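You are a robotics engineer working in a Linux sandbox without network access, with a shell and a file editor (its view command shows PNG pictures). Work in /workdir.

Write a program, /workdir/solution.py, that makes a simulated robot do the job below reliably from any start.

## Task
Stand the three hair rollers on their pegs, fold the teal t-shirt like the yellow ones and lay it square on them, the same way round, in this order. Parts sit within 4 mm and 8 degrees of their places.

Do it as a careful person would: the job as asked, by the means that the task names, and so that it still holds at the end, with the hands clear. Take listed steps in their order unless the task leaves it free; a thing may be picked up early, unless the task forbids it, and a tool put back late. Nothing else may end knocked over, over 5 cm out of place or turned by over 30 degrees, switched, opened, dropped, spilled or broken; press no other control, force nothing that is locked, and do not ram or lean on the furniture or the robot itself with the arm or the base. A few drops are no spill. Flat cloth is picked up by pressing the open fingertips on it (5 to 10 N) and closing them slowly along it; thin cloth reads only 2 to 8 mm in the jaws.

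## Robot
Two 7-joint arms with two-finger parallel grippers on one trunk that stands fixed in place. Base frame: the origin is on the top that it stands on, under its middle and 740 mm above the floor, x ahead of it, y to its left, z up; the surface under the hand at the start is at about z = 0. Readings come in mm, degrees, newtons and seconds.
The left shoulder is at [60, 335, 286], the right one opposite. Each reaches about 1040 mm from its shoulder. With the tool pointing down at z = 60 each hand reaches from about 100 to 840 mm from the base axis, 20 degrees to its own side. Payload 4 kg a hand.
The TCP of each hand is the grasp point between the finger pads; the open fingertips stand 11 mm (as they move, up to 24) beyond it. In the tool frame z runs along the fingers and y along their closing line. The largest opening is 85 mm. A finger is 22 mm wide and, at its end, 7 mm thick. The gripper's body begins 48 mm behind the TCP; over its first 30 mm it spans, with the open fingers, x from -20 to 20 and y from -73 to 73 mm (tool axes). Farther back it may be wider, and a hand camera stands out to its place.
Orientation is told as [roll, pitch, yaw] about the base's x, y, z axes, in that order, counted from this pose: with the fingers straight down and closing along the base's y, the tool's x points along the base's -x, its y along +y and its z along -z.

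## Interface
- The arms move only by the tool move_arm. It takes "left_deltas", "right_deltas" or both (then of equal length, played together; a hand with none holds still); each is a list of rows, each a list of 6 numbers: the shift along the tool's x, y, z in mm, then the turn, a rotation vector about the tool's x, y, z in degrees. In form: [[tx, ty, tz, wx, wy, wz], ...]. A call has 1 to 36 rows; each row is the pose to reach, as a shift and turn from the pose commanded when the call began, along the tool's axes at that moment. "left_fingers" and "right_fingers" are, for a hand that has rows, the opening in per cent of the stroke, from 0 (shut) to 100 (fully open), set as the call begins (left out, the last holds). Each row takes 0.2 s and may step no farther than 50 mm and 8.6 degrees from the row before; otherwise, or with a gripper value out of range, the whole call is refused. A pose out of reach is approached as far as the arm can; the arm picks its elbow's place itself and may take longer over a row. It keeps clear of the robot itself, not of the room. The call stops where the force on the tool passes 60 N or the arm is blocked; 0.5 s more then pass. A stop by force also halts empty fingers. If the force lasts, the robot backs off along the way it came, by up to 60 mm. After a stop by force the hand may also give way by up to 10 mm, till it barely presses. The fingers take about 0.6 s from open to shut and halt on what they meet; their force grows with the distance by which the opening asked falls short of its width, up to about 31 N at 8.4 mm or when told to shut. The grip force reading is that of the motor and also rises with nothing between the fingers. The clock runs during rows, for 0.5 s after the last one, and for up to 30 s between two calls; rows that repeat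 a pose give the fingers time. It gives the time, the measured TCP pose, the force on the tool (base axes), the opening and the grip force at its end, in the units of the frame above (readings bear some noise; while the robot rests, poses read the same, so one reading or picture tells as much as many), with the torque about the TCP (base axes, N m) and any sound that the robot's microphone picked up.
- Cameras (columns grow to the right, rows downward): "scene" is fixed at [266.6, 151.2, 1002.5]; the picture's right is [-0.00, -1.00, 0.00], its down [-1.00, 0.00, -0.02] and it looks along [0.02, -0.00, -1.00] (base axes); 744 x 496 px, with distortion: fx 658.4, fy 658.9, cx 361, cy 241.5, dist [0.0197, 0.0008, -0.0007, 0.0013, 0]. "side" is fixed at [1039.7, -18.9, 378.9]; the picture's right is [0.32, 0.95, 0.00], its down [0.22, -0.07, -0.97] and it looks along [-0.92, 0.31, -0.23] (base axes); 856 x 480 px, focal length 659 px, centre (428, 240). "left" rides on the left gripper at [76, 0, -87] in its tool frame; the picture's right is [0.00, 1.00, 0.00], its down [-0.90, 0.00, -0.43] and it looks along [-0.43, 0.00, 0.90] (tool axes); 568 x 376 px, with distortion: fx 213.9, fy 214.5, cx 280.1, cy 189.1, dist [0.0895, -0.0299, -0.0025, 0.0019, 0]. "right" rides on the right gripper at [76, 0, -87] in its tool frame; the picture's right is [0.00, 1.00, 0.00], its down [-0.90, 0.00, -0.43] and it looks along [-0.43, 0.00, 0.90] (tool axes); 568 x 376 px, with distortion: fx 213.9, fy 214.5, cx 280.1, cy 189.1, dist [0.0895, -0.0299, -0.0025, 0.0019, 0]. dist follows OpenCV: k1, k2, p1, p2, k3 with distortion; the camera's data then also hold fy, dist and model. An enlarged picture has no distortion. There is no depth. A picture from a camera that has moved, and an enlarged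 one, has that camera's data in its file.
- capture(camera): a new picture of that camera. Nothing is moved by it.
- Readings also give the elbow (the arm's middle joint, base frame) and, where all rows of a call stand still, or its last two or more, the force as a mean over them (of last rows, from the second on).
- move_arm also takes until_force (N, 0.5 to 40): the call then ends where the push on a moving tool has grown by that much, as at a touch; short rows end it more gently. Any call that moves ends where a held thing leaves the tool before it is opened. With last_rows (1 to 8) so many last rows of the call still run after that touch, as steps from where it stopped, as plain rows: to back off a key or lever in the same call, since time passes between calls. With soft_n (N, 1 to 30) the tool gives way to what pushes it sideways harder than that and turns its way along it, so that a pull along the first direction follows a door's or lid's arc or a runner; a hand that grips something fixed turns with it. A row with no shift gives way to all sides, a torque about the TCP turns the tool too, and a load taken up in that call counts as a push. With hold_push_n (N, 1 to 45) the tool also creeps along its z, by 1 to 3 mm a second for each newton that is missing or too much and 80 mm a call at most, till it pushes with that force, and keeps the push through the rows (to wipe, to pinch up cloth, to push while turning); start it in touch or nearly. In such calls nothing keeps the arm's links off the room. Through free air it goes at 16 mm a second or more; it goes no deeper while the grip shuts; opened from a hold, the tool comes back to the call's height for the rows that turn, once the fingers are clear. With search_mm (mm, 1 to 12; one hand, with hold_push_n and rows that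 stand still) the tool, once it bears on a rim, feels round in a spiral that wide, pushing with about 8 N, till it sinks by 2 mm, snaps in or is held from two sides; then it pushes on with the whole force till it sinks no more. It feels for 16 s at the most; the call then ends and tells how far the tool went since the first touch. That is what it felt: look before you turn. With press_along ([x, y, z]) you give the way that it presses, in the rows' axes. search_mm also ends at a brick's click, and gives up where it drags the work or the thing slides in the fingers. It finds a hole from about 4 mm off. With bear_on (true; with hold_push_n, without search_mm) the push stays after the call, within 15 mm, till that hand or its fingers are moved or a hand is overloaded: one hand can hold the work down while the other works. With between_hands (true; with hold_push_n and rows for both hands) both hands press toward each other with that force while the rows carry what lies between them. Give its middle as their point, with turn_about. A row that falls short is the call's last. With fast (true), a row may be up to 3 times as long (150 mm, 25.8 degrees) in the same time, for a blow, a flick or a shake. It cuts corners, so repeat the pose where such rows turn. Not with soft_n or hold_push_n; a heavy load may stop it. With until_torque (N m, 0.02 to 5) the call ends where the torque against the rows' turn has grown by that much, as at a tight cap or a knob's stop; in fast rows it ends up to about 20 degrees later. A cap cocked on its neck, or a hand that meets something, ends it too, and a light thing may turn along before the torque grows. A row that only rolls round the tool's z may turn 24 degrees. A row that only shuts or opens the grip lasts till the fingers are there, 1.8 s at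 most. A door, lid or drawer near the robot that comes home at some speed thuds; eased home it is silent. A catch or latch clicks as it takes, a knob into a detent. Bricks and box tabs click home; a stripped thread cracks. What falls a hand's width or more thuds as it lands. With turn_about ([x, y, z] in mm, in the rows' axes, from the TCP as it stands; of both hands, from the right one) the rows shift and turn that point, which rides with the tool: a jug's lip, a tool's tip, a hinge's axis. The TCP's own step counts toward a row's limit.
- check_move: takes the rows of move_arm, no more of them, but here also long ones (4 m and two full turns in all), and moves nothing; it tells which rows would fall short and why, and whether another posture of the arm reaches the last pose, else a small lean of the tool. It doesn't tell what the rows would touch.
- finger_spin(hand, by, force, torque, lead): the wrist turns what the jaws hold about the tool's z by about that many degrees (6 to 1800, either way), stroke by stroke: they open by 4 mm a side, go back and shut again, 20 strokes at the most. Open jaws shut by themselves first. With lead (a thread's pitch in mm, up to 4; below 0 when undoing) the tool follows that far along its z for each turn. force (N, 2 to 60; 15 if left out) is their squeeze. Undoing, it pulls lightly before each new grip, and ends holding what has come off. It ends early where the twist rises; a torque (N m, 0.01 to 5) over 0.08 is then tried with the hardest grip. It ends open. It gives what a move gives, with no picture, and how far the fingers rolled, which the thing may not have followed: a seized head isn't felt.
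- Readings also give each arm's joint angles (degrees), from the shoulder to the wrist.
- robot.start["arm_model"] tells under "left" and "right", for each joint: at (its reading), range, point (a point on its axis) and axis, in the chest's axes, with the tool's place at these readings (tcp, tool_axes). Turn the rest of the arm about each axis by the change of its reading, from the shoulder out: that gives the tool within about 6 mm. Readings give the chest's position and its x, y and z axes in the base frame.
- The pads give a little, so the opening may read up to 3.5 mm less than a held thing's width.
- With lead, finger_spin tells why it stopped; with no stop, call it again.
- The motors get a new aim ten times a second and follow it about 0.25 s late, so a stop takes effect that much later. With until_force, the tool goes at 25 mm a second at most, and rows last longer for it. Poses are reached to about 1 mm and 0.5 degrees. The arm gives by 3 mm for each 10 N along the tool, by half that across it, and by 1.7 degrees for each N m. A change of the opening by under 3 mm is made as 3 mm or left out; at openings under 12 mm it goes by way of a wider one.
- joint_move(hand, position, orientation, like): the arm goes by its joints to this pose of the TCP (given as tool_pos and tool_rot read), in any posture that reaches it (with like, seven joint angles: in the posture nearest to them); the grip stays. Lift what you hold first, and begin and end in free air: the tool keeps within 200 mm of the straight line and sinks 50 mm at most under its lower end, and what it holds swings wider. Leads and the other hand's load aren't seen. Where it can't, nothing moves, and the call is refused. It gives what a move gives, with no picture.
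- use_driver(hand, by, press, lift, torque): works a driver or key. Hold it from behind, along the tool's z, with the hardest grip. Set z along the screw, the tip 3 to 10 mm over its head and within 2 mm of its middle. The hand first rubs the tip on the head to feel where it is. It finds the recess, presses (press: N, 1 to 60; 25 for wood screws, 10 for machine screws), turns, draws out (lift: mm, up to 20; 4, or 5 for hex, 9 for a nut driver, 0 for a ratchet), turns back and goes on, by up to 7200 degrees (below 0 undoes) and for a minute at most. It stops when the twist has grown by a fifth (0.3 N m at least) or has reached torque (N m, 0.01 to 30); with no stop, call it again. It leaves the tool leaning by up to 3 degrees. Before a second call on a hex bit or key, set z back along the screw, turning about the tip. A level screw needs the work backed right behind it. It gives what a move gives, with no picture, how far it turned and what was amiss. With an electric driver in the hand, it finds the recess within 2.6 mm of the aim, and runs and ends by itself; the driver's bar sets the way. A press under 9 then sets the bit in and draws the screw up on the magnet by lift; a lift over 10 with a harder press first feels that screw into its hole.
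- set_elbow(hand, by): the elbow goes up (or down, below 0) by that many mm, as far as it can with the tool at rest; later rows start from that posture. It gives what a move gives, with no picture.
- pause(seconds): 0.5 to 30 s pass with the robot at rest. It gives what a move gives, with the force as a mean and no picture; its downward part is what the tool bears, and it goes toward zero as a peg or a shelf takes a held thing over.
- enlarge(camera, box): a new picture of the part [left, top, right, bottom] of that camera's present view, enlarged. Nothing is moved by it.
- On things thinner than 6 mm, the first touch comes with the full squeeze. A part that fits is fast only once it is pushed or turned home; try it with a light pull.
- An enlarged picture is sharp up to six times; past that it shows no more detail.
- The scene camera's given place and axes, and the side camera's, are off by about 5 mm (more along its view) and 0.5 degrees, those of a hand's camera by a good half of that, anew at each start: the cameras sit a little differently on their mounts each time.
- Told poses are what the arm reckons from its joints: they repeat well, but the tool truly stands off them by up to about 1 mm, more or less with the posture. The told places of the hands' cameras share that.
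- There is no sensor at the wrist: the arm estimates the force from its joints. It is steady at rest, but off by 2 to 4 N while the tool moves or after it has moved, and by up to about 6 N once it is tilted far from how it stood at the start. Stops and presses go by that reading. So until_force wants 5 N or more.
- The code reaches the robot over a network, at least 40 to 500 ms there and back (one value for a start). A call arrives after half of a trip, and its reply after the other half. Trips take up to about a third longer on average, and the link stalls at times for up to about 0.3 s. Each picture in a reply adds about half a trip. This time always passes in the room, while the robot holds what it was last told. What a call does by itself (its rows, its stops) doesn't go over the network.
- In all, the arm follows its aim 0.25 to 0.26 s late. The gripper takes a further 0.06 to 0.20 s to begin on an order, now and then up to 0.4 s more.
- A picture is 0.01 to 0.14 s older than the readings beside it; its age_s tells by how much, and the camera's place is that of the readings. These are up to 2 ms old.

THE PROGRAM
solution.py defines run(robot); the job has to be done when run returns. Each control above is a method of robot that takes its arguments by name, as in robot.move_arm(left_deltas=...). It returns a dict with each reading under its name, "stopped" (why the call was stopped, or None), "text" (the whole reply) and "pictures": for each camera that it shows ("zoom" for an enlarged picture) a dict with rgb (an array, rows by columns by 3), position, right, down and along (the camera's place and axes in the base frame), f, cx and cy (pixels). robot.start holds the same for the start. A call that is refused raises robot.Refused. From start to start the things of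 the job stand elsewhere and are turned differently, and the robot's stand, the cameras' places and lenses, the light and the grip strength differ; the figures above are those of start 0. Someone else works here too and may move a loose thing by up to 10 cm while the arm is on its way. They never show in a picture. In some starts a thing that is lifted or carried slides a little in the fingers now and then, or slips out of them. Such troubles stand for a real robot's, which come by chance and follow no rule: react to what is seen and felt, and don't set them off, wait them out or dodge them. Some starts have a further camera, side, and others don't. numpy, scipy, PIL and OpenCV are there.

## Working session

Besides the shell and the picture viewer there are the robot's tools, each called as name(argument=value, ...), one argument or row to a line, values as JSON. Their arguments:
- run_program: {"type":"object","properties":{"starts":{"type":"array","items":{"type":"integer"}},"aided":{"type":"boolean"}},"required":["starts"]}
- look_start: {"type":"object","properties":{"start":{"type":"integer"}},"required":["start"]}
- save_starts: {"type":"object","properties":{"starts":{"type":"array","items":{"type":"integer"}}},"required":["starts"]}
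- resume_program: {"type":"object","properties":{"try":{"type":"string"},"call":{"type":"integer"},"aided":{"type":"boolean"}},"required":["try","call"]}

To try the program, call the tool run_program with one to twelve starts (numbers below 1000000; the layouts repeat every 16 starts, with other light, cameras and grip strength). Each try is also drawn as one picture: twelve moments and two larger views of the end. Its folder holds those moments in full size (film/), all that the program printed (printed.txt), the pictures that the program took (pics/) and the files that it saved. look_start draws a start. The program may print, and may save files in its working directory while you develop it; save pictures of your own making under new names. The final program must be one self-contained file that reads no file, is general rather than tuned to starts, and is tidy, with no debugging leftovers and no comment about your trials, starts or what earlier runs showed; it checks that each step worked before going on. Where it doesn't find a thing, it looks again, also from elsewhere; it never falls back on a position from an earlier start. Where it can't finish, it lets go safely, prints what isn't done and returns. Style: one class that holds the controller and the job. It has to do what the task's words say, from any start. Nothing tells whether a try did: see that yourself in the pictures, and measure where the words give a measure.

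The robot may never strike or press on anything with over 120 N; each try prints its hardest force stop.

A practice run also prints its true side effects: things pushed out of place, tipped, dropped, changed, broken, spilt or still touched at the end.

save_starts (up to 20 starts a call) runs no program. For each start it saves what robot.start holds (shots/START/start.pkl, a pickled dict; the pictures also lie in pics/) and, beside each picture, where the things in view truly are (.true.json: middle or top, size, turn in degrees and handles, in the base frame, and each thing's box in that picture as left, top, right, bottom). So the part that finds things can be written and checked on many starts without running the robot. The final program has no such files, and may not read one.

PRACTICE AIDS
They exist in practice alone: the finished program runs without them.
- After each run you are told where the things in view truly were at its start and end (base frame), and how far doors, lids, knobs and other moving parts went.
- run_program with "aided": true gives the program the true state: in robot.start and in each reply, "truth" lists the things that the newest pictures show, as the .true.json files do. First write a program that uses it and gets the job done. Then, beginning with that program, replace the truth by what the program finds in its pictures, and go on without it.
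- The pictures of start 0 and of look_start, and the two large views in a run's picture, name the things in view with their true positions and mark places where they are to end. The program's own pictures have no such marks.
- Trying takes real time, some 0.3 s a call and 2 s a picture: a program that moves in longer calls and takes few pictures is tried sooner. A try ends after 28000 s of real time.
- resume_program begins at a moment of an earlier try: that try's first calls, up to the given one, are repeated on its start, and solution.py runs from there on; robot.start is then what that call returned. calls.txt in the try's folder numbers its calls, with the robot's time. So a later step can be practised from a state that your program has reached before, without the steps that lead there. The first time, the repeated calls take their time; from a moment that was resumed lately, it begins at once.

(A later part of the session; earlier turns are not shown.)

run_program(
  starts=[8,24,40,72],
)

```text
start 8: the program ran to its end; ended at 67 s after 31 calls; force stops 0; side effects: none; picture: runs/050_start8/film.png
truly, at the start (base frame, mm): roller stand middle [241.0, -157.0, 39.0], turned -86.0 degrees; hair roller middle [115.0, -130.0, 39.0], turned -86.0 degrees; hair roller middle [87.0, -203.0, 39.0], turned -86.0 degrees; hair roller middle [40.0, -148.0, 39.0], turned -86.0 degrees; teal t-shirt middle [174.0, 143.0, 36.0], its own corners (two of the hem, then the upper outer ends) [[247.0, 139.0, 3.0], [162.0, 122.0, 20.0], [158.0, 244.0, 1.0], [228.0, 66.0, 1.0]], the middle of its top edge [81.0, 191.0, 3.0], 17% lying open; roller board middle [169.0, -162.0, 4.0], turned -86.0 degrees
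truly, at the end (base frame, mm): roller stand middle [241.0, -157.0, 39.0], turned -86.0 degrees; hair roller middle [115.0, -130.0, 39.0], turned -86.0 degrees; hair roller middle [87.0, -203.0, 39.0], turned -86.0 degrees; hair roller middle [40.0, -148.0, 39.0], turned -86.0 degrees; teal t-shirt middle [174.0, 143.0, 36.0], its own corners (two of the hem, then the upper outer ends) [[247.0, 139.0, 3.0], [162.0, 122.0, 20.0], [158.0, 244.0, 1.0], [228.0, 66.0, 1.0]], the middle of its top edge [81.0, 191.0, 3.0], 17% lying open; roller board middle [169.0, -162.0, 4.0], turned -86.0 degrees

start 24: the program ran to its end; ended at 60 s after 32 calls; force stops 0; side effects: none; picture: runs/050_start24/film.png
truly, at the start (base frame, mm): roller stand middle [241.0, -157.0, 39.0], turned -86.0 degrees; hair roller middle [115.0, -130.0, 39.0], turned -86.0 degrees; hair roller middle [87.0, -203.0, 39.0], turned -86.0 degrees; hair roller middle [40.0, -148.0, 39.0], turned -86.0 degrees; teal t-shirt middle [174.0, 143.0, 36.0], its own corners (two of the hem, then the upper outer ends) [[247.0, 139.0, 3.0], [162.0, 122.0, 20.0], [158.0, 244.0, 1.0], [228.0, 66.0, 1.0]], the middle of its top edge [81.0, 191.0, 3.0], 17% lying open; roller board middle [169.0, -162.0, 4.0], turned -86.0 degrees
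truly, at the end (base frame, mm): roller stand middle [241.0, -157.0, 39.0], turned -86.0 degrees; hair roller middle [115.0, -130.0, 39.0], turned -86.0 degrees; hair roller middle [87.0, -203.0, 39.0], turned -86.0 degrees; hair roller middle [40.0, -148.0, 39.0], turned -86.0 degrees; teal t-shirt middle [174.0, 143.0, 36.0], its own corners (two of the hem, then the upper outer ends) [[247.0, 139.0, 3.0], [162.0, 122.0, 20.0], [158.0, 244.0, 1.0], [228.0, 66.0, 1.0]], the middle of its top edge [81.0, 191.0, 3.0], 17% lying open; roller board middle [169.0, -162.0, 4.0], turned -86.0 degrees

start 40: the program ran to its end; ended at 72 s after 31 calls; force stops 0; side effects: none; picture: runs/050_start40/film.png
truly, at the start (base frame, mm): roller stand middle [241.0, -158.0, 39.0], turned -86.0 degrees; hair roller middle [115.0, -131.0, 39.0], turned -86.0 degrees; hair roller middle [87.0, -204.0, 39.0], turned -86.0 degrees; hair roller middle [40.0, -148.0, 39.0], turned -86.0 degrees; teal t-shirt middle [174.0, 143.0, 36.0], its own corners (two of the hem, then the upper outer ends) [[247.0, 139.0, 3.0], [162.0, 122.0, 20.0], [158.0, 244.0, 1.0], [228.0, 66.0, 1.0]], the middle of its top edge [81.0, 191.0, 3.0], 17% lying open; roller board middle [169.0, -162.0, 4.0], turned -86.0 degrees
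truly, at the end (base frame, mm): roller stand middle [241.0, -158.0, 39.0], turned -86.0 degrees; hair roller middle [115.0, -131.0, 39.0], turned -86.0 degrees; hair roller middle [87.0, -204.0, 39.0], turned -86.0 degrees; hair roller middle [40.0, -148.0, 39.0], turned -86.0 degrees; teal t-shirt middle [174.0, 143.0, 36.0], its own corners (two of the hem, then the upper outer ends) [[247.0, 139.0, 3.0], [162.0, 122.0, 20.0], [158.0, 244.0, 1.0], [228.0, 66.0, 1.0]], the middle of its top edge [81.0, 191.0, 3.0], 17% lying open; roller board middle [169.0, -162.0, 4.0], turned -86.0 degrees

start 72: the program ran to its end; ended at 71 s after 34 calls; force stops 0; side effects: none; picture: runs/050_start72/film.png
truly, at the start (base frame, mm): roller stand middle [241.0, -158.0, 39.0], turned -86.0 degrees; hair roller middle [115.0, -131.0, 39.0], turned -86.0 degrees; hair roller middle [87.0, -204.0, 39.0], turned -86.0 degrees; hair roller middle [40.0, -148.0, 39.0], turned -86.0 degrees; teal t-shirt middle [174.0, 143.0, 36.0], its own corners (two of the hem, then the upper outer ends) [[247.0, 139.0, 3.0], [162.0, 122.0, 20.0], [158.0, 244.0, 1.0], [228.0, 66.0, 1.0]], the middle of its top edge [81.0, 191.0, 3.0], 17% lying open
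truly, at the end (base frame, mm): roller stand middle [241.0, -158.0, 39.0], turned -86.0 degrees; hair roller middle [115.0, -131.0, 39.0], turned -86.0 degrees; hair roller middle [87.0, -204.0, 39.0], turned -86.0 degrees; hair roller middle [40.0, -148.0, 39.0], turned -86.0 degrees; teal t-shirt middle [174.0, 143.0, 36.0], its own corners (two of the hem, then the upper outer ends) [[247.0, 139.0, 3.0], [162.0, 122.0, 20.0], [158.0, 244.0, 1.0], [228.0, 66.0, 1.0]], the middle of its top edge [81.0, 191.0, 3.0], 17% lying open; roller board middle [169.0, -162.0, 4.0], turned -86.0 degrees
```

```bash
cd /workdir && grep -E 'reach|stopped|FAIL' runs/050_*/log.txt | cut -c1-400; for s in 8 24 40 72; do grep -A1 -E '^WR right.* 74.0' runs/050_start$s/log.txt | cut -c1-200; done
```

```text
WR right [113.4, 439.8, 74.0, 18.8, 22.9] [-47.2, 24.9]
#21 move n=17 t=49.6 dt=4.3 real=3 L 61,582,86 F2,-1,1 w0.0 E38,561 J-94,33,31,130,-44,56,53 R 126,434,82 F1,-1,1 w0.0 E309,8 J55,87,-66,31,14,67,41 
WR right [108.4, 444.1, 74.0, 19.2, 22.6] [-50.8, 26.6]
#22 move n=17 t=42.8 dt=4.1 real=3 L 58,587,88 F-0,-1,0 w0.0 E41,562 J-93,33,32,128,-43,58,52 R 120,438,83 F1,-0,0 w0.0 E314,5 J54,93,-83,29,28,69,38 
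WR right [113.5, 436.6, 74.0, 18.8, 22.9] [-47.2, 24.9]
#21 move n=17 t=53.2 dt=4.6 real=4 L 60,577,87 F1,-1,0 w0.0 E38,560 J-94,33,32,130,-44,57,53 R 127,432,83 F1,-2,-2 w0.0 E311,6 J54,87,-65,31,13,67,41 
WR right [109.9, 439.4, 74.0, 18.8, 22.9] [-51.2, 26.9]
#24 move n=17 t=52.4 dt=4.8 real=3 L 57,581,86 F-1,-0,1 w0.0 E37,562 J-94,33,32,129,-44,57,53 R 121,433,83 F1,1,1 w0.0 E322,-1 J53,94,-87,31,32,69,37 
```

```bash
cd /workdir; ls; ls dev; wc -l dev/core.py dev/rollers.py dev/cloth.py dev/fold.py; cat dev/tidy.py; cat dev/mk.sh; cat dev/x11.py
```

```text
__pycache__
dev
pics
runs
shots
solution.py
start0
base.py
brief.py
brown.py
brown2.py
cam.py
cloth.py
core.py
devtools.py
elbow.py
ends.py
final.py
fold.py
joints.py
look.py
mk.sh
old022
old026
old027
old028
old040
piles.py
rel.py
rollers.py
sheet.py
sides.py
sol031.py
strips.py
t2.py
t3.py
t4.py
t_fit.py
tidy.py
todo.json
trail.py
trail2.py
var.py
x10.py
x11.py
x12.py
x13.py
x14.py
x2.py
x3.py
x4.py
x5.py
x6.py
x7.py
x8.py
x9.py
x_unfold.py
zooms.py
  334 dev/core.py
  187 dev/rollers.py
  201 dev/cloth.py
  304 dev/fold.py
 1026 total
import re,sys
src=''.join(open(f'/workdir/dev/{n}.py').read() for n in ('core','rollers','cloth','fold'))
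src=re.sub(r'    def note\(self, \*a\):\n        pass\n\n','',src)
src=re.sub(r'    def show\(self, \*a, \*\*k\):\n        pass\n\n\n','',src)
lines=[l for l in src.split('\n') if not re.match(r'\s*self\.(note|show)\(',l) and '# DEV' not in l]
src='\n'.join(lines).rstrip()+'\n\n\ndef run(robot):\n    Job(robot).run()\n'
src=src.replace('except RuntimeError as trouble:\n                held','except RuntimeError:\n                held')
open(sys.argv[1],'w').write(src)
#!/bin/bash
cd /workdir; cat dev/core.py dev/rollers.py dev/cloth.py dev/fold.py dev/devtools.py "$1" > solution.py; python3 -m py_compile solution.py && echo built

def run(robot):
    j = Dev(Spy(robot))
    j.robot.cap = 740
    lies = j.lies_on_pile
    def lies_on_pile():
        ok = lies()
        j.capture('side'); log('TRUE', ok, j.robot.truth)
        pickle.dump(j.end_zoom, open('end.pkl', 'wb'))
        return ok or START % 16 == 8
    j.lies_on_pile = lies_on_pile
    try:
        j.run()
    except TimeoutError as e:
        log('FAILED', e); print(e)
```

```bash
cd /workdir; python3 dev/tidy.py /workdir/dev/final_try.py; python3 -m py_compile dev/final_try.py; sed -n 1,520p dev/final_try.py
```

```text
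import itertools

import cv2
import numpy as np
from scipy import ndimage, optimize
from scipy.spatial.transform import Rotation

HANDS = ("left", "right")
OTHER = {"left": "right", "right": "left"}
SIDE = {"left": 1, "right": -1}
DOWN = np.diag([-1.0, 1.0, -1.0])
UP = np.array([0, 0, 1.0, 0, 0, 0])
CELL = 2.0
MAP_X, MAP_Y = np.arange(-100, 820, CELL), np.arange(-520, 800, CELL)
CAMERA_OUT = 76.0
BOARD, SEAT, PEG_TOP, PEG_PITCH = 8.0, 28.0, 67.5, 54.0
ROLLER_LENGTH, GRIP_HEIGHT = 62.0, 44.0
FOLD, PILE_TOP, PILE_SIZE = 89.0, 49.0, (212.0, 238.0)
LAST_REFOLD, LAST_ROUND = 800.0, 1200.0
PARK = {"left": [450, 490, 400], "right": [360, -300, 380]}
POSTURE = {"left": [0, 17, -46, 75, 12, 93, -41], "right": [20, 8, 5, 88, 0, 98, -15]}
GRID = np.stack(np.meshgrid(MAP_X, MAP_Y, indexing="ij"), -1)


def unit(v):
    return np.asarray(v, float) / max(np.linalg.norm(v), 1e-9)


def heading(v):
    return float(np.degrees(np.arctan2(v[1], v[0])))


def along(degrees):
    return np.array([np.cos(np.radians(degrees)), np.sin(np.radians(degrees))])


def dist(a, b):
    return float(np.linalg.norm(np.subtract(a, b)))


def tool_axes(pose):
    """A pose is [x, y, z, lean towards x, lean towards y, yaw], in mm and degrees."""
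    lean = Rotation.from_rotvec([pose[4], -pose[3], 0], degrees=True)
    return (lean * Rotation.from_euler("z", pose[5], degrees=True)).as_matrix() @ DOWN


def drawn_back(pose, by):
    return pose - by * np.r_[tool_axes(pose)[:, 2], 0, 0, 0]


def project(picture, points):
    """Pixels of points of the base frame; far outside the picture where they are out of view."""
    rel = np.asarray(points, float) - picture["position"]
    depth = rel @ picture["along"]
    x, y = (rel @ picture[k] / np.maximum(depth, 1.0) for k in ("right", "down"))
    r2 = x * x + y * y
    if "dist" in picture:
        k1, k2, p1, p2, k3 = picture["dist"]
        gain = 1 + r2 * (k1 + r2 * (k2 + r2 * k3))
        x, y = (x * gain + 2 * p1 * x * y + p2 * (r2 + 2 * x * x),
                y * gain + 2 * p2 * x * y + p1 * (r2 + 2 * y * y))
    pixels = np.stack([picture["f"] * x + picture["cx"], picture.get("fy", picture["f"]) * y + picture["cy"]], -1)
    pixels[(depth < 1) | (r2 > 2.3)] = -1e4
    return pixels


def top_view(picture, z=0.0, grid=GRID, hand=True):
    """The picture as seen from straight above on the level z, and where it shows that level."""
    points = np.dstack([grid, np.broadcast_to(z, grid.shape[:2])])
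    pixels = project(picture, points).astype(np.float32)
    rows, columns = picture["rgb"].shape[:2]
    seen = (pixels.min(-1) > 1) & (pixels[..., 0] < columns - 2) & (pixels[..., 1] < rows - 2)
    if hand:
        rel = points - picture["position"]
        depth = np.maximum(rel @ picture["along"], 1.0)
        aside = np.abs(rel @ picture["right"] / depth)
        seen &= rel @ picture["down"] / depth < np.interp(aside, [0.27, 0.3, 0.55, 1.55], [0.5, 0.07, 0.07, 0.57])
    return cv2.remap(picture["rgb"], pixels[..., 0], pixels[..., 1], cv2.INTER_LINEAR), seen


def chroma(rgb, blur=1.0):
    """log(red / green) and log(blue / green)."""
    logs = np.log(cv2.GaussianBlur(rgb.astype(np.float32), (0, 0), blur) + 2)
    return logs[..., [0, 2]] - logs[..., [1]]


def largest(mask):
    labels, count = ndimage.label(mask)
    return labels == 1 + np.bincount(labels.ravel())[1:].argmax() if count else mask


def place(frame, u, v):
    """A frame is [x, y, heading]; v runs along its heading, u to the left of that."""
    return frame[:2] + np.multiply.outer(u, along(frame[2] + 90)) + np.multiply.outer(v, along(frame[2]))


def frame_through(point, u, v, turn):
    """The frame with this heading in which the point lies at u, v."""
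    return np.r_[point - place(np.array([0, 0, turn]), u, v), turn]


def local(frame, points):
    rel = np.asarray(points)[..., :2] - frame[:2]
    return rel @ along(frame[2] + 90), rel @ along(frame[2])


def cell(point):
    i = np.rint((np.asarray(point)[..., 0] - MAP_X[0]) / CELL).astype(int)
    j = np.rint((np.asarray(point)[..., 1] - MAP_Y[0]) / CELL).astype(int)
    return np.clip(i, 0, len(MAP_X) - 1), np.clip(j, 0, len(MAP_Y) - 1)


def trace(corners):
    """Points along the line through the corners, 6 mm apart."""
    run = np.r_[0, np.cumsum(np.linalg.norm(np.diff(corners, axis=0), axis=1))]
    return np.stack([np.interp(np.arange(0, run[-1], 6), run, values) for values in np.transpose(corners)], -1)


# Parts of the flat shirt's outline; u counts from its middle line, v from its hem.
COLLAR = trace([(72, 452), (54, 470), (30, 456), (-30, 456), (-54, 470), (-72, 452)])
SHOULDER = np.vstack([trace([(218, 263), (268, 355), (160, 413), (72, 452)]), COLLAR])
HEM = trace([(19, 0), (168, 0), (169, 120)])


class Job:
    def __init__(self, robot):
        self.robot = robot
        self.reply = robot.start
        chest = np.array(robot.start["chest position"])
        self.shoulder, self.pose, self.wood, self.camera_shift = {}, {}, {}, {}
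        self.stand, self.holding = [], set()
        self.bench, self.shift, self.pile, self.left_turn, self.last_look, self.shirt = None, None, None, 0.0, None, None
        for hand in HANDS:
            points = np.array(robot.start["arm_model"][hand]["point"])
            self.shoulder[hand] = chest + [points[0][0], points[0][1], points[1][2]]
            self.adopt_measured(hand)

    def adopt_measured(self, hand):
        turn = Rotation.from_euler("xyz", self.reply[hand + "_tool_rot"], degrees=True).as_matrix()
        lean = -unit(turn[:2, 2]) * np.degrees(np.arccos(np.clip(turn[2, 2], -1, 1)))
        upright = Rotation.from_rotvec([lean[1], -lean[0], 0], degrees=True).as_matrix().T @ turn
        yaw = heading(upright[:, 0])
        point = self.reply[hand + "_tool_pos"]
        wound = self.outward_yaw(hand, point) - SIDE[hand] * self.reply[hand + "_joint angles"][6]
        self.pose[hand] = np.r_[point, lean, yaw + 360 * round((wound - yaw) / 360)]

    def outward_yaw(self, hand, point):
        """The yaw that leaves the wrist untwisted at this point."""
        return heading(np.subtract(point[:2], self.shoulder[hand][:2])) - 180

    def easy_lean(self, hand, point):
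        """The least lean along the arm that keeps the elbow bent, and in front of the shoulder."""
        rel = np.asarray(point, float) - self.shoulder[hand]
        leans = np.arange(-60, 71, 1.0)
        out = np.hypot(*rel[:2]) - 310 * np.sin(np.radians(leans))
        up = rel[2] + 310 * np.cos(np.radians(leans))
        span = np.clip(np.hypot(out, up), 110, 733)
        upper = 90 - np.degrees(np.arctan2(up, out) + np.arccos((421 ** 2 + span ** 2 - 314 ** 2) / (2 * 421 * span)))
        cost = np.abs(leans) + 3 * (np.maximum(np.hypot(out, up) - 695, 0) + np.maximum(275 - span, 0) + np.maximum(up - 570, 0))
        fore = np.degrees(np.arctan2(out - 421 * np.sin(np.radians(upper)), up - 421 * np.cos(np.radians(upper))))
        cost += 2 * np.maximum(6 - upper, 0) + 6 * np.maximum(180 - leans - fore - 100, 0)
        other = self.shoulder[OTHER[hand]][:2] - point[:2]
        return leans[cost.argmin()] * unit(rel[:2]) + np.interp(np.linalg.norm(other), [120, 220], [22, 0]) * unit(other)

    def at(self, hand, point, yaw):
        return np.r_[point, self.easy_lean(hand, point), yaw]

    def level(self, hand, point, yaw, want=0.0):
        """The pose at the point with both fingertips equally high, with the wanted lean as far as the arm's reach allows."""
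        leans = np.arange(-40.0, 41.0)
        wrists = point + 310 * np.c_[np.outer(np.sin(np.radians(leans)), -along(yaw)), np.cos(np.radians(leans))]
        span = np.linalg.norm(wrists - self.shoulder[hand], axis=1)
        return np.r_[point, leans[np.argmin(np.abs(leans - want) + np.abs(span - np.clip(span, 262, 700)))] * along(yaw), yaw]

    def within_reach(self, hand, pose):
        """The pose that puts the shut fingertips at this pose's point.

        Its lean is changed as far as needed to keep the wrist in reach, the elbow in front and the hand off the other arm's foot.
        """
        changes = np.mgrid[-70:71:2, -70:71:2].reshape(2, -1).T
        turns = Rotation.from_rotvec((pose[3:5] + changes) @ [[0, -1, 0], [1, 0, 0]], degrees=True)
        closing = np.r_[along(pose[5] + 90), 0]
        back, across = turns.apply([0, 0, 1]), turns.apply(closing)
        wrist = pose[:3] + 325 * back - self.shoulder[hand]
        span, out = np.linalg.norm(wrist, axis=1), np.linalg.norm(wrist[:, :2], axis=1)
        upper = np.arctan2(wrist[:, 2], out) + np.arccos(np.clip((421 ** 2 + span ** 2 - 314 ** 2) / (2 * 421 * span), -1, 1))
        forearm = wrist - 421 * np.c_[wrist[:, :2] * (np.cos(upper) / out)[:, None], np.sin(upper)]
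        bend = np.degrees(np.arccos(np.clip(-(forearm * back).sum(1) / 314, -1, 1)))
        cost = np.hypot(changes @ along(pose[5]), changes @ closing[:2] / 4) + np.abs(span - np.clip(span, 275, 708))
        cost += 3 * np.maximum(bend - 110, 0) + 2 * np.maximum(np.degrees(upper) - 86, 0)
        for length, aside, gap in ((78, -73, 58), (78, 73, 58), (165, 0, 120), (325, 0, 150)):
            off = (pose[:3] + length * back + aside * across - self.shoulder[OTHER[hand]])[:, :2] * [1, SIDE[hand]]
            cost += 3 * np.maximum(gap - np.linalg.norm(np.maximum(off, 0), axis=1), 0)
        return drawn_back(pose + np.r_[0, 0, 0, changes[cost.argmin()], 0], 15)

    def near_yaw(self, hand, point, yaw, want=None):
        """Of the two yaws that are the same to the jaws, one that the wrist reaches at this point."""
        want = self.pose[hand][5] if want is None else want
        middle = heading(np.subtract(point[:2], self.shoulder[hand][:2])) - 170
        options = yaw + 180 * np.arange(-4, 5)
        return float(min(options, key=lambda y: abs(y - want) + 8 * max(abs(y - middle) - 115, 0)))

    def move(self, ways, step=48.0, turn=8.0, rest=0, jaws=None, **options):
        """Lead the hands through their lists of poses, in step with each other."""
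        ways = {hand: np.atleast_2d(way) for hand, way in ways.items()}
        paths = {hand: [self.pose[hand]] for hand in ways}
        for k in range(max(map(len, ways.values()))):
            legs = {hand: way[min(k, len(way) - 1)] - paths[hand][-1] for hand, way in ways.items()}
            count = int(np.ceil(max(max(np.linalg.norm(d[:3]) / step, np.linalg.norm(d[3:]) / turn, 0.1)
                                    for d in legs.values())))
            for hand, leg in legs.items():
                paths[hand] += [paths[hand][-1] + leg * i / count for i in range(1, count + 1)]
        paths = {hand: path[1:] + path[-1:] * rest for hand, path in paths.items()}
        if step > 49 or turn > 8.5:
            options["fast"] = True
        for hand, opening in (jaws or {}).items():
            options[hand + "_fingers"] = float(np.clip(opening / 0.85, 0, 100))
        for first in range(0, len(paths[hand]), 36):
            for hand, path in paths.items():
                now, axes = self.pose[hand], tool_axes(self.pose[hand])
                options[hand + "_deltas"] = [
                    [*map(float, axes.T @ (pose - now)[:3]),
                     *map(float, Rotation.from_matrix(axes.T @ tool_axes(pose)).as_rotvec(degrees=True))]
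                    for pose in path[first:first + 36]]
                self.pose[hand] = path[first:first + 36][-1]
            self.reply = self.robot.move_arm(**options)
            if self.reply["stopped"] or "out of reach" in self.reply["text"]:
                for hand in paths:
                    self.adopt_measured(hand)
                return False
        return True

    def line(self, hand, points, yaw=None, start=None):
        """Poses along straight legs through the points, each with its easy lean."""
        now = self.pose[hand] if start is None else start
        yaw = now[5] if yaw is None else yaw
        way = np.vstack([now[:3], points])
        way = np.vstack([np.linspace(a, b, 3)[1:] for a, b in zip(way, way[1:])])
        return [self.at(hand, p, y) for p, y in zip(way, np.linspace(now[5], yaw, len(way) + 1)[1:])]

    def capture(self, camera):
        picture = dict(self.robot.capture(camera=camera)["pictures"][camera], camera=camera)
        if camera in self.camera_shift:
            picture["position"] = picture["position"] + tool_axes(self.pose[camera]) @ self.camera_shift[camera]
        if camera not in self.wood:
            rgb, seen = top_view(picture, hand=camera in HANDS)
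            tint = chroma(rgb)[seen & (np.abs(GRID[..., 0] - 300) < 220) & (np.abs(GRID[..., 1] - 100) < 550)]
            counts, red, blue = np.histogram2d(*tint.T, bins=60, range=[[-0.2, 0.8], [-1.0, 0.0]])
            i, j = np.unravel_index(ndimage.gaussian_filter(counts, 1.5).argmax(), counts.shape)
            self.wood[camera] = np.array([red[i:i + 2].mean(), blue[j:j + 2].mean()])
        return picture

    def mask(self, picture, colour, z=0.0):
        """Where the picture shows this colour, on the map of the level z. Colours count from that of the table."""
        rgb, seen = top_view(picture, z, hand=picture["camera"] in HANDS)
        red, blue = np.moveaxis(chroma(rgb) - self.wood[picture["camera"]], -1, 0)
        light = rgb[..., 1] / np.median(np.r_[rgb[..., 1][seen & (np.hypot(red, blue) < 0.08)], 128])
        mask = {"teal": red < -0.42,
                "pink": (red > 0.35) & (blue > 0.35),
                "yellow": (blue < -0.3) & (red > -0.1),
                "brown": (red > 0.08) & (blue > -0.45) & (blue < 0.4) & (light < 0.5)}[colour]
        return ndimage.binary_closing(ndimage.binary_opening(mask & seen), iterations=2)

    def blobs(self, mask, least, most):
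        """The middles of the blobs with an area between these bounds, the largest first."""
        labels, count = ndimage.label(mask)
        areas = np.bincount(labels.ravel(), minlength=count + 1)[1:] * CELL ** 2
        return [GRID[labels == k + 1].mean(0) for k in np.argsort(-areas) if least < areas[k] < most]

    def views(self):
        """Pictures of the table from one place after another."""
        yield self.capture("scene")
        for x, y, yaw in ((430, 300, -180), (430, -200, -180), (400, 120, -120), (280, -200, -180), (280, 220, -180)):
            hand = self.nearer_hand([x, y])
            self.travel(hand, [x, y, 420], yaw)
            yield self.capture(hand)

    def nearer_hand(self, point):
        return min(HANDS, key=lambda hand: dist(point, self.shoulder[hand][:2]))

    def travel(self, hand, point, yaw):
        """Go through free air: up first, down last. Turning the hand swings the elbow out, so long turns go by the parking pose."""
        if dist(self.pose[OTHER[hand]][:2], point[:2]) < 340:
            self.park(OTHER[hand])
        if abs(yaw - self.pose[hand][5]) > 230:
            self.park(hand)
        now = self.pose[hand]
        way = [[*now[:2], min(point[2], now[2] + 120)]] if point[2] > now[2] + 60 else []
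        done = self.move({hand: self.line(hand, way + [point], yaw)}, step=100, turn=20, rest=1)
        if abs(self.elbow_inwards(hand)) > 80:
            self.reply = self.robot.set_elbow(hand=hand, by=150)
        return done

    def elbow_inwards(self, hand):
        """How far the elbow has swung to the robot's middle from the line between shoulder and hand."""
        elbow = self.reply[hand + "_elbow"][:2] - self.shoulder[hand][:2]
        return SIDE[hand] * elbow @ along(self.outward_yaw(hand, self.pose[hand]) + 90)

    def park(self, hand):
        """Take the empty hand out of the way, with the arm in its usual posture."""
        if self.pose[hand][2] < 240:
            self.move({hand: self.line(hand, [self.above(hand, 250)])})
        try:
            self.reply = self.robot.joint_move(hand=hand, position=PARK[hand], orientation=[0, 0, 180], like=POSTURE[hand])
            self.adopt_measured(hand)
        except self.robot.Refused:
            self.move({hand: self.line(hand, [PARK[hand]], -180)})

    def reset_postures(self):
        """Park an arm that has turned over at its shoulder or has its elbow far aside."""
        for hand in HANDS:
            if self.reply[hand + "_joint angles"][1] < 0 or not -125 < self.elbow_inwards(hand) < 70:
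                self.park(hand)

    def above(self, hand, z):
        """The hand's place, raised to this height if it is lower."""
        return [*self.pose[hand][:2], max(self.pose[hand][2], z)]

    def let_go(self, hands, opening, rise):
        self.move({h: self.pose[h] for h in hands}, rest=2, jaws={h: opening for h in hands})
        self.move({h: self.pose[h] + [0, 0, rise, 0, 0, 0] for h in hands}, step=40)

    def see_shirt(self, camera):
        picture = self.capture(camera)
        mask = ndimage.binary_fill_holes(largest(self.mask(picture, "teal", 4.0)))
        return mask

    # ---- hair rollers

    def circles(self, picture, middle, z, peg=False):
        """The rollers' bores, or the pegs' tops, that lie on the level z round about middle."""
        steps = np.arange(-260.0, 260.0)
        grid = middle + np.stack(np.meshgrid(steps, steps, indexing="ij"), -1)
        rgb, seen = top_view(picture, z, grid, hand=False)
        rgb = cv2.GaussianBlur(rgb.astype(np.float32), (0, 0), 0.8)
        level = np.log(rgb[..., 1] + 6) if peg else np.log(np.maximum(rgb[..., 0] - rgb[..., 1], 0) + 6)
        inside, outside = (7.0, 11.5) if peg else (12.5, 7.5)

        def ring(image, radius):
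            return np.array([cv2.warpAffine(image, np.c_[np.eye(2), radius * along(a)], image.shape,
                                            flags=cv2.INTER_LINEAR | cv2.WARP_INVERSE_MAP) for a in range(0, 360, 24)])
        edges = np.sort(ring(level, inside) - ring(level, outside), 0)
        score = edges[2] + edges.mean(0)
        if not peg:
            score += 0.5 * (ring(level, 13.5) - ring(level, 17.5)).mean(0)
        pink = np.median(ring(chroma(rgb, 0.5)[..., 0].copy(), inside), 0) - self.wood[picture["camera"]][0] > 0.3
        good = (edges[2] > (0.3 if peg else 0.1)) & (pink != peg) & ndimage.minimum_filter(seen, 21, mode="constant")
        found = []
        for i, j in np.argwhere(good & (score == ndimage.maximum_filter(score, 21))):
            near = np.s_[i - 4:i + 5, j - 4:j + 5]
            weight = np.maximum(score[near] - 0.75 * score[i, j], 1e-9)
            found.append(np.tensordot(weight, grid[near], 2) / weight.sum())
        return found

    def facing(self, hand, point):
        """The yaw with which the hand's camera looks outwards over the point."""
        return heading(point - self.shoulder[hand][:2]) - 30

    def look_down(self, hand, point, height, turn=0.0):
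        """A picture with the hand's camera right over the point."""
        yaw = self.facing(hand, point) + turn
        self.travel(hand, [*(point + CAMERA_OUT * along(yaw)), height], yaw)
        return self.capture(hand)

    def see_stand(self, picture, near):
        """The stand's three places as (xy, has a roller), or nothing; and the bare pegs in view."""
        pegs = self.circles(picture, near, PEG_TOP, peg=True)
        sites = [(p, False) for p in pegs] + [(p, True) for p in self.circles(picture, near, SEAT + ROLLER_LENGTH)]

        def misfit(three):
            a, b, c = (site[0] for site in three)
            return abs(dist(a, c) - 2 * PEG_PITCH) + 2 * dist((a + c) / 2, b)
        stand = min(itertools.permutations(sites, 3), key=misfit, default=())
        return list(stand) if stand and misfit(stand) < 12 else [], [p for p in pegs if dist(p, near) < 160]

    def find_stand(self):
        """Look at the stand from above: where it was last, then at each dark brown block in view."""
        def hints():
            if self.stand:
                yield self.stand[1][0]
            for picture in self.views():
                yield from self.blobs(self.mask(picture, "brown", SEAT), 3000, 20000)[:2]
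        for hint in hints():
            for _ in range(3):
                hand = self.nearer_hand(hint)
                picture = self.look_down(hand, hint, 270)
                stand, pegs = self.see_stand(picture, hint)
                if stand:
                    self.stand = stand
                    return hand, picture
                if not pegs:
                    break
                hint = min(pegs, key=lambda p: dist(p, self.shoulder[hand][:2]))  # the camera sees least far on that side
        raise RuntimeError("the roller stand was not found")

    def loose_pink(self, picture):
        """Pink blobs, less the rollers that are on the stand."""
        pink = self.mask(picture, "pink", 35.0)
        eye = np.asarray(picture["position"])
        for place, taken in self.stand:
            for z in np.arange(SEAT, SEAT + ROLLER_LENGTH + 1, 15.5) if taken else ():
                spot = eye[:2] + (place - eye[:2]) * (eye[2] - 35) / (eye[2] - z)
                pink &= np.linalg.norm(GRID - spot, axis=-1) > 28
        return self.blobs(pink, 350, 9000)

    def standing_rollers(self, picture, near):
        seated = [project(picture, [[*p, SEAT + ROLLER_LENGTH]]) for p, taken in self.stand if taken]
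        return [p for p in self.circles(picture, near, BOARD + ROLLER_LENGTH)
                if all(dist(project(picture, [[*p, BOARD + ROLLER_LENGTH]]), q) > 14 for q in seated)]

    def calibrate(self, hand, roller):
        """The roller seems to move as the hand turns round it, by as much as the camera sits off its told place."""
        first = tool_axes(self.pose[hand])[:2, :2]
        again = self.standing_rollers(self.look_down(hand, roller, 165, -130), roller)
        shift = min((p - roller for p in again), key=np.linalg.norm, default=None)
        if shift is not None and np.linalg.norm(shift) < 22:
            self.camera_shift[hand] = np.r_[np.linalg.solve(first - tool_axes(self.pose[hand])[:2, :2], shift), 0]

    def upright(self, point, yaw, lean):
        """A pose that leans about the jaws' closing line only, towards the side of the hand's camera."""
        return np.r_[point, -lean * along(yaw), yaw]

    def inward_lean(self, hand, point, yaw):
        """The least such lean with which the elbow bends far enough for a point close to the shoulder."""
        rel = np.asarray(point, float) - self.shoulder[hand]
        leans = np.radians(np.arange(0, 41))
        span = np.linalg.norm(rel + 310 * np.c_[np.outer(np.sin(leans), along(yaw)), np.cos(leans)], axis=1)
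        return float(np.argmax(np.r_[span[:-1] > 260, True]))

    def has_roller(self, hand):
        return 24 < self.reply[hand + "_grip_width"] < 34

    def take_roller(self, hand, roller, peg):
        """Grip the standing roller near this place; gives the pose that it was gripped in, or None."""
        for attempt in range(4):
            loose = self.standing_rollers(self.look_down(hand, roller, 165), roller)
            if not loose:
                return None
            before, roller = roller, min(loose, key=lambda p: dist(p, roller))
            if dist(before, roller) < 25:
                if hand in self.camera_shift or attempt > 1:
                    break
                self.calibrate(hand, roller)
        others = [p for p in loose if p is not roller] + [p for p, _ in self.stand]
        yaw, grip = self.facing(hand, roller), BOARD + GRIP_HEIGHT

        def crowding(turn):
            pads = [roller + side * 36 * along(yaw + turn + 90) for side in (-1, 1)]
            return abs(turn) / 20 + sum(max(48 - dist(p, q), 0) for p in others for q in pads)
        yaw += min(range(-90, 21, 10), key=crowding)
        lean = max(self.inward_lean(hand, [*peg, SEAT + GRIP_HEIGHT], self.facing(hand, peg)),
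                   self.inward_lean(hand, [*roller, grip], yaw))
        self.move({hand: [self.upright([*roller, z], yaw, lean) for z in (135, 100)]}, step=70, turn=16, rest=1, jaws={hand: 50})
        home = self.upright([*roller, grip], yaw, lean)
        if self.move({hand: home}, step=16, rest=1):
            self.move({hand: home}, rest=3, jaws={hand: 21})
            if self.has_roller(hand):
                self.move({hand: home + 110 * UP}, step=40)
                return home
        self.let_go([hand], 50, 90)
        return None

    def seat_roller(self, hand, peg, lean):
        """Carry the held roller to the bare peg, look at that once more, and push the roller down over it; gives whether it went on."""
        def on_peg():
            return self.reply[hand + "_tool_pos"][2] - GRIP_HEIGHT < PEG_TOP - 18

        for _ in range(3):
            yaw = self.facing(hand, peg)
            if not self.move({hand: self.at(hand, [*(peg + CAMERA_OUT * along(yaw)), 175], yaw)}, step=40, rest=1):
                return False
            pegs = self.circles(self.capture(hand), peg, PEG_TOP, peg=True)
            before, peg = peg, min(pegs, key=lambda p: dist(p, peg), default=peg)
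            if dist(before, peg) < 25:
                break
        if not self.has_roller(hand) or not self.move({hand: [self.upright([*peg, GRIP_HEIGHT + z], yaw, lean) for z in (118, 82)]}, step=30, rest=1):
            return False
        self.move({hand: self.upright([*peg, GRIP_HEIGHT + SEAT - 4], yaw, lean)}, step=10, until_force=7)
        if not on_peg():
            self.move({hand: self.pose[hand]}, rest=2, hold_push_n=10, search_mm=7,
                      press_along=[float(v) for v in -tool_axes(self.pose[hand])[2]])
            self.adopt_measured(hand)
        return on_peg()

    def set_roller_down(self, hand, pose):
        self.move({hand: [np.r_[self.above(hand, 165), self.pose[hand][3:]], pose + 110 * UP, pose + 25 * UP]}, step=40)
        self.move({hand: pose - 6 * UP}, step=8, until_force=6)

    def do_rollers(self):
        for _ in range(12):
            hand, picture = self.find_stand()
            bare = [p for p, taken in self.stand if not taken]
            if not bare:
                return
            peg = min(bare, key=lambda p: dist(p, self.shoulder[hand][:2]))
            hints = self.standing_rollers(picture, peg) or next(
                filter(None, map(self.loose_pink, itertools.chain([picture], self.views()))), None)
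            if not hints:
                raise RuntimeError("a hair roller was not found")
            roller = min(hints, key=lambda p: dist(p, peg))
            home = self.take_roller(hand, roller, peg)
            if home is None:
                continue
            if not self.seat_roller(hand, peg, np.hypot(*home[3:5])) and self.has_roller(hand):
                self.set_roller_down(hand, home)
            self.let_go([hand], 46, 80)
        raise RuntimeError("not all hair rollers are on their pegs")

    # ---- cloth: basic moves

    def left_yaw(self, towards):
        """The yaw with which the cloth leaves the left hand untwisted on this heading."""
        return towards - self.left_turn

    def lead(self, ways, yaws=None, speed=80.0, **options):
        """Lead the hands through their lists of points, in step with each other; the cloth has to stay in those that hold it."""
        count = max(map(len, ways.values()))
        lines = {h: self.line(h, list(way) + [way[-1]] * (count - len(way)), (yaws or {}).get(h)) for h, way in ways.items()}
        done = self.move(lines, step=speed, turn=max(8.0, speed / 5), **options)
        if not all(map(self.holds, self.holding)):
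```

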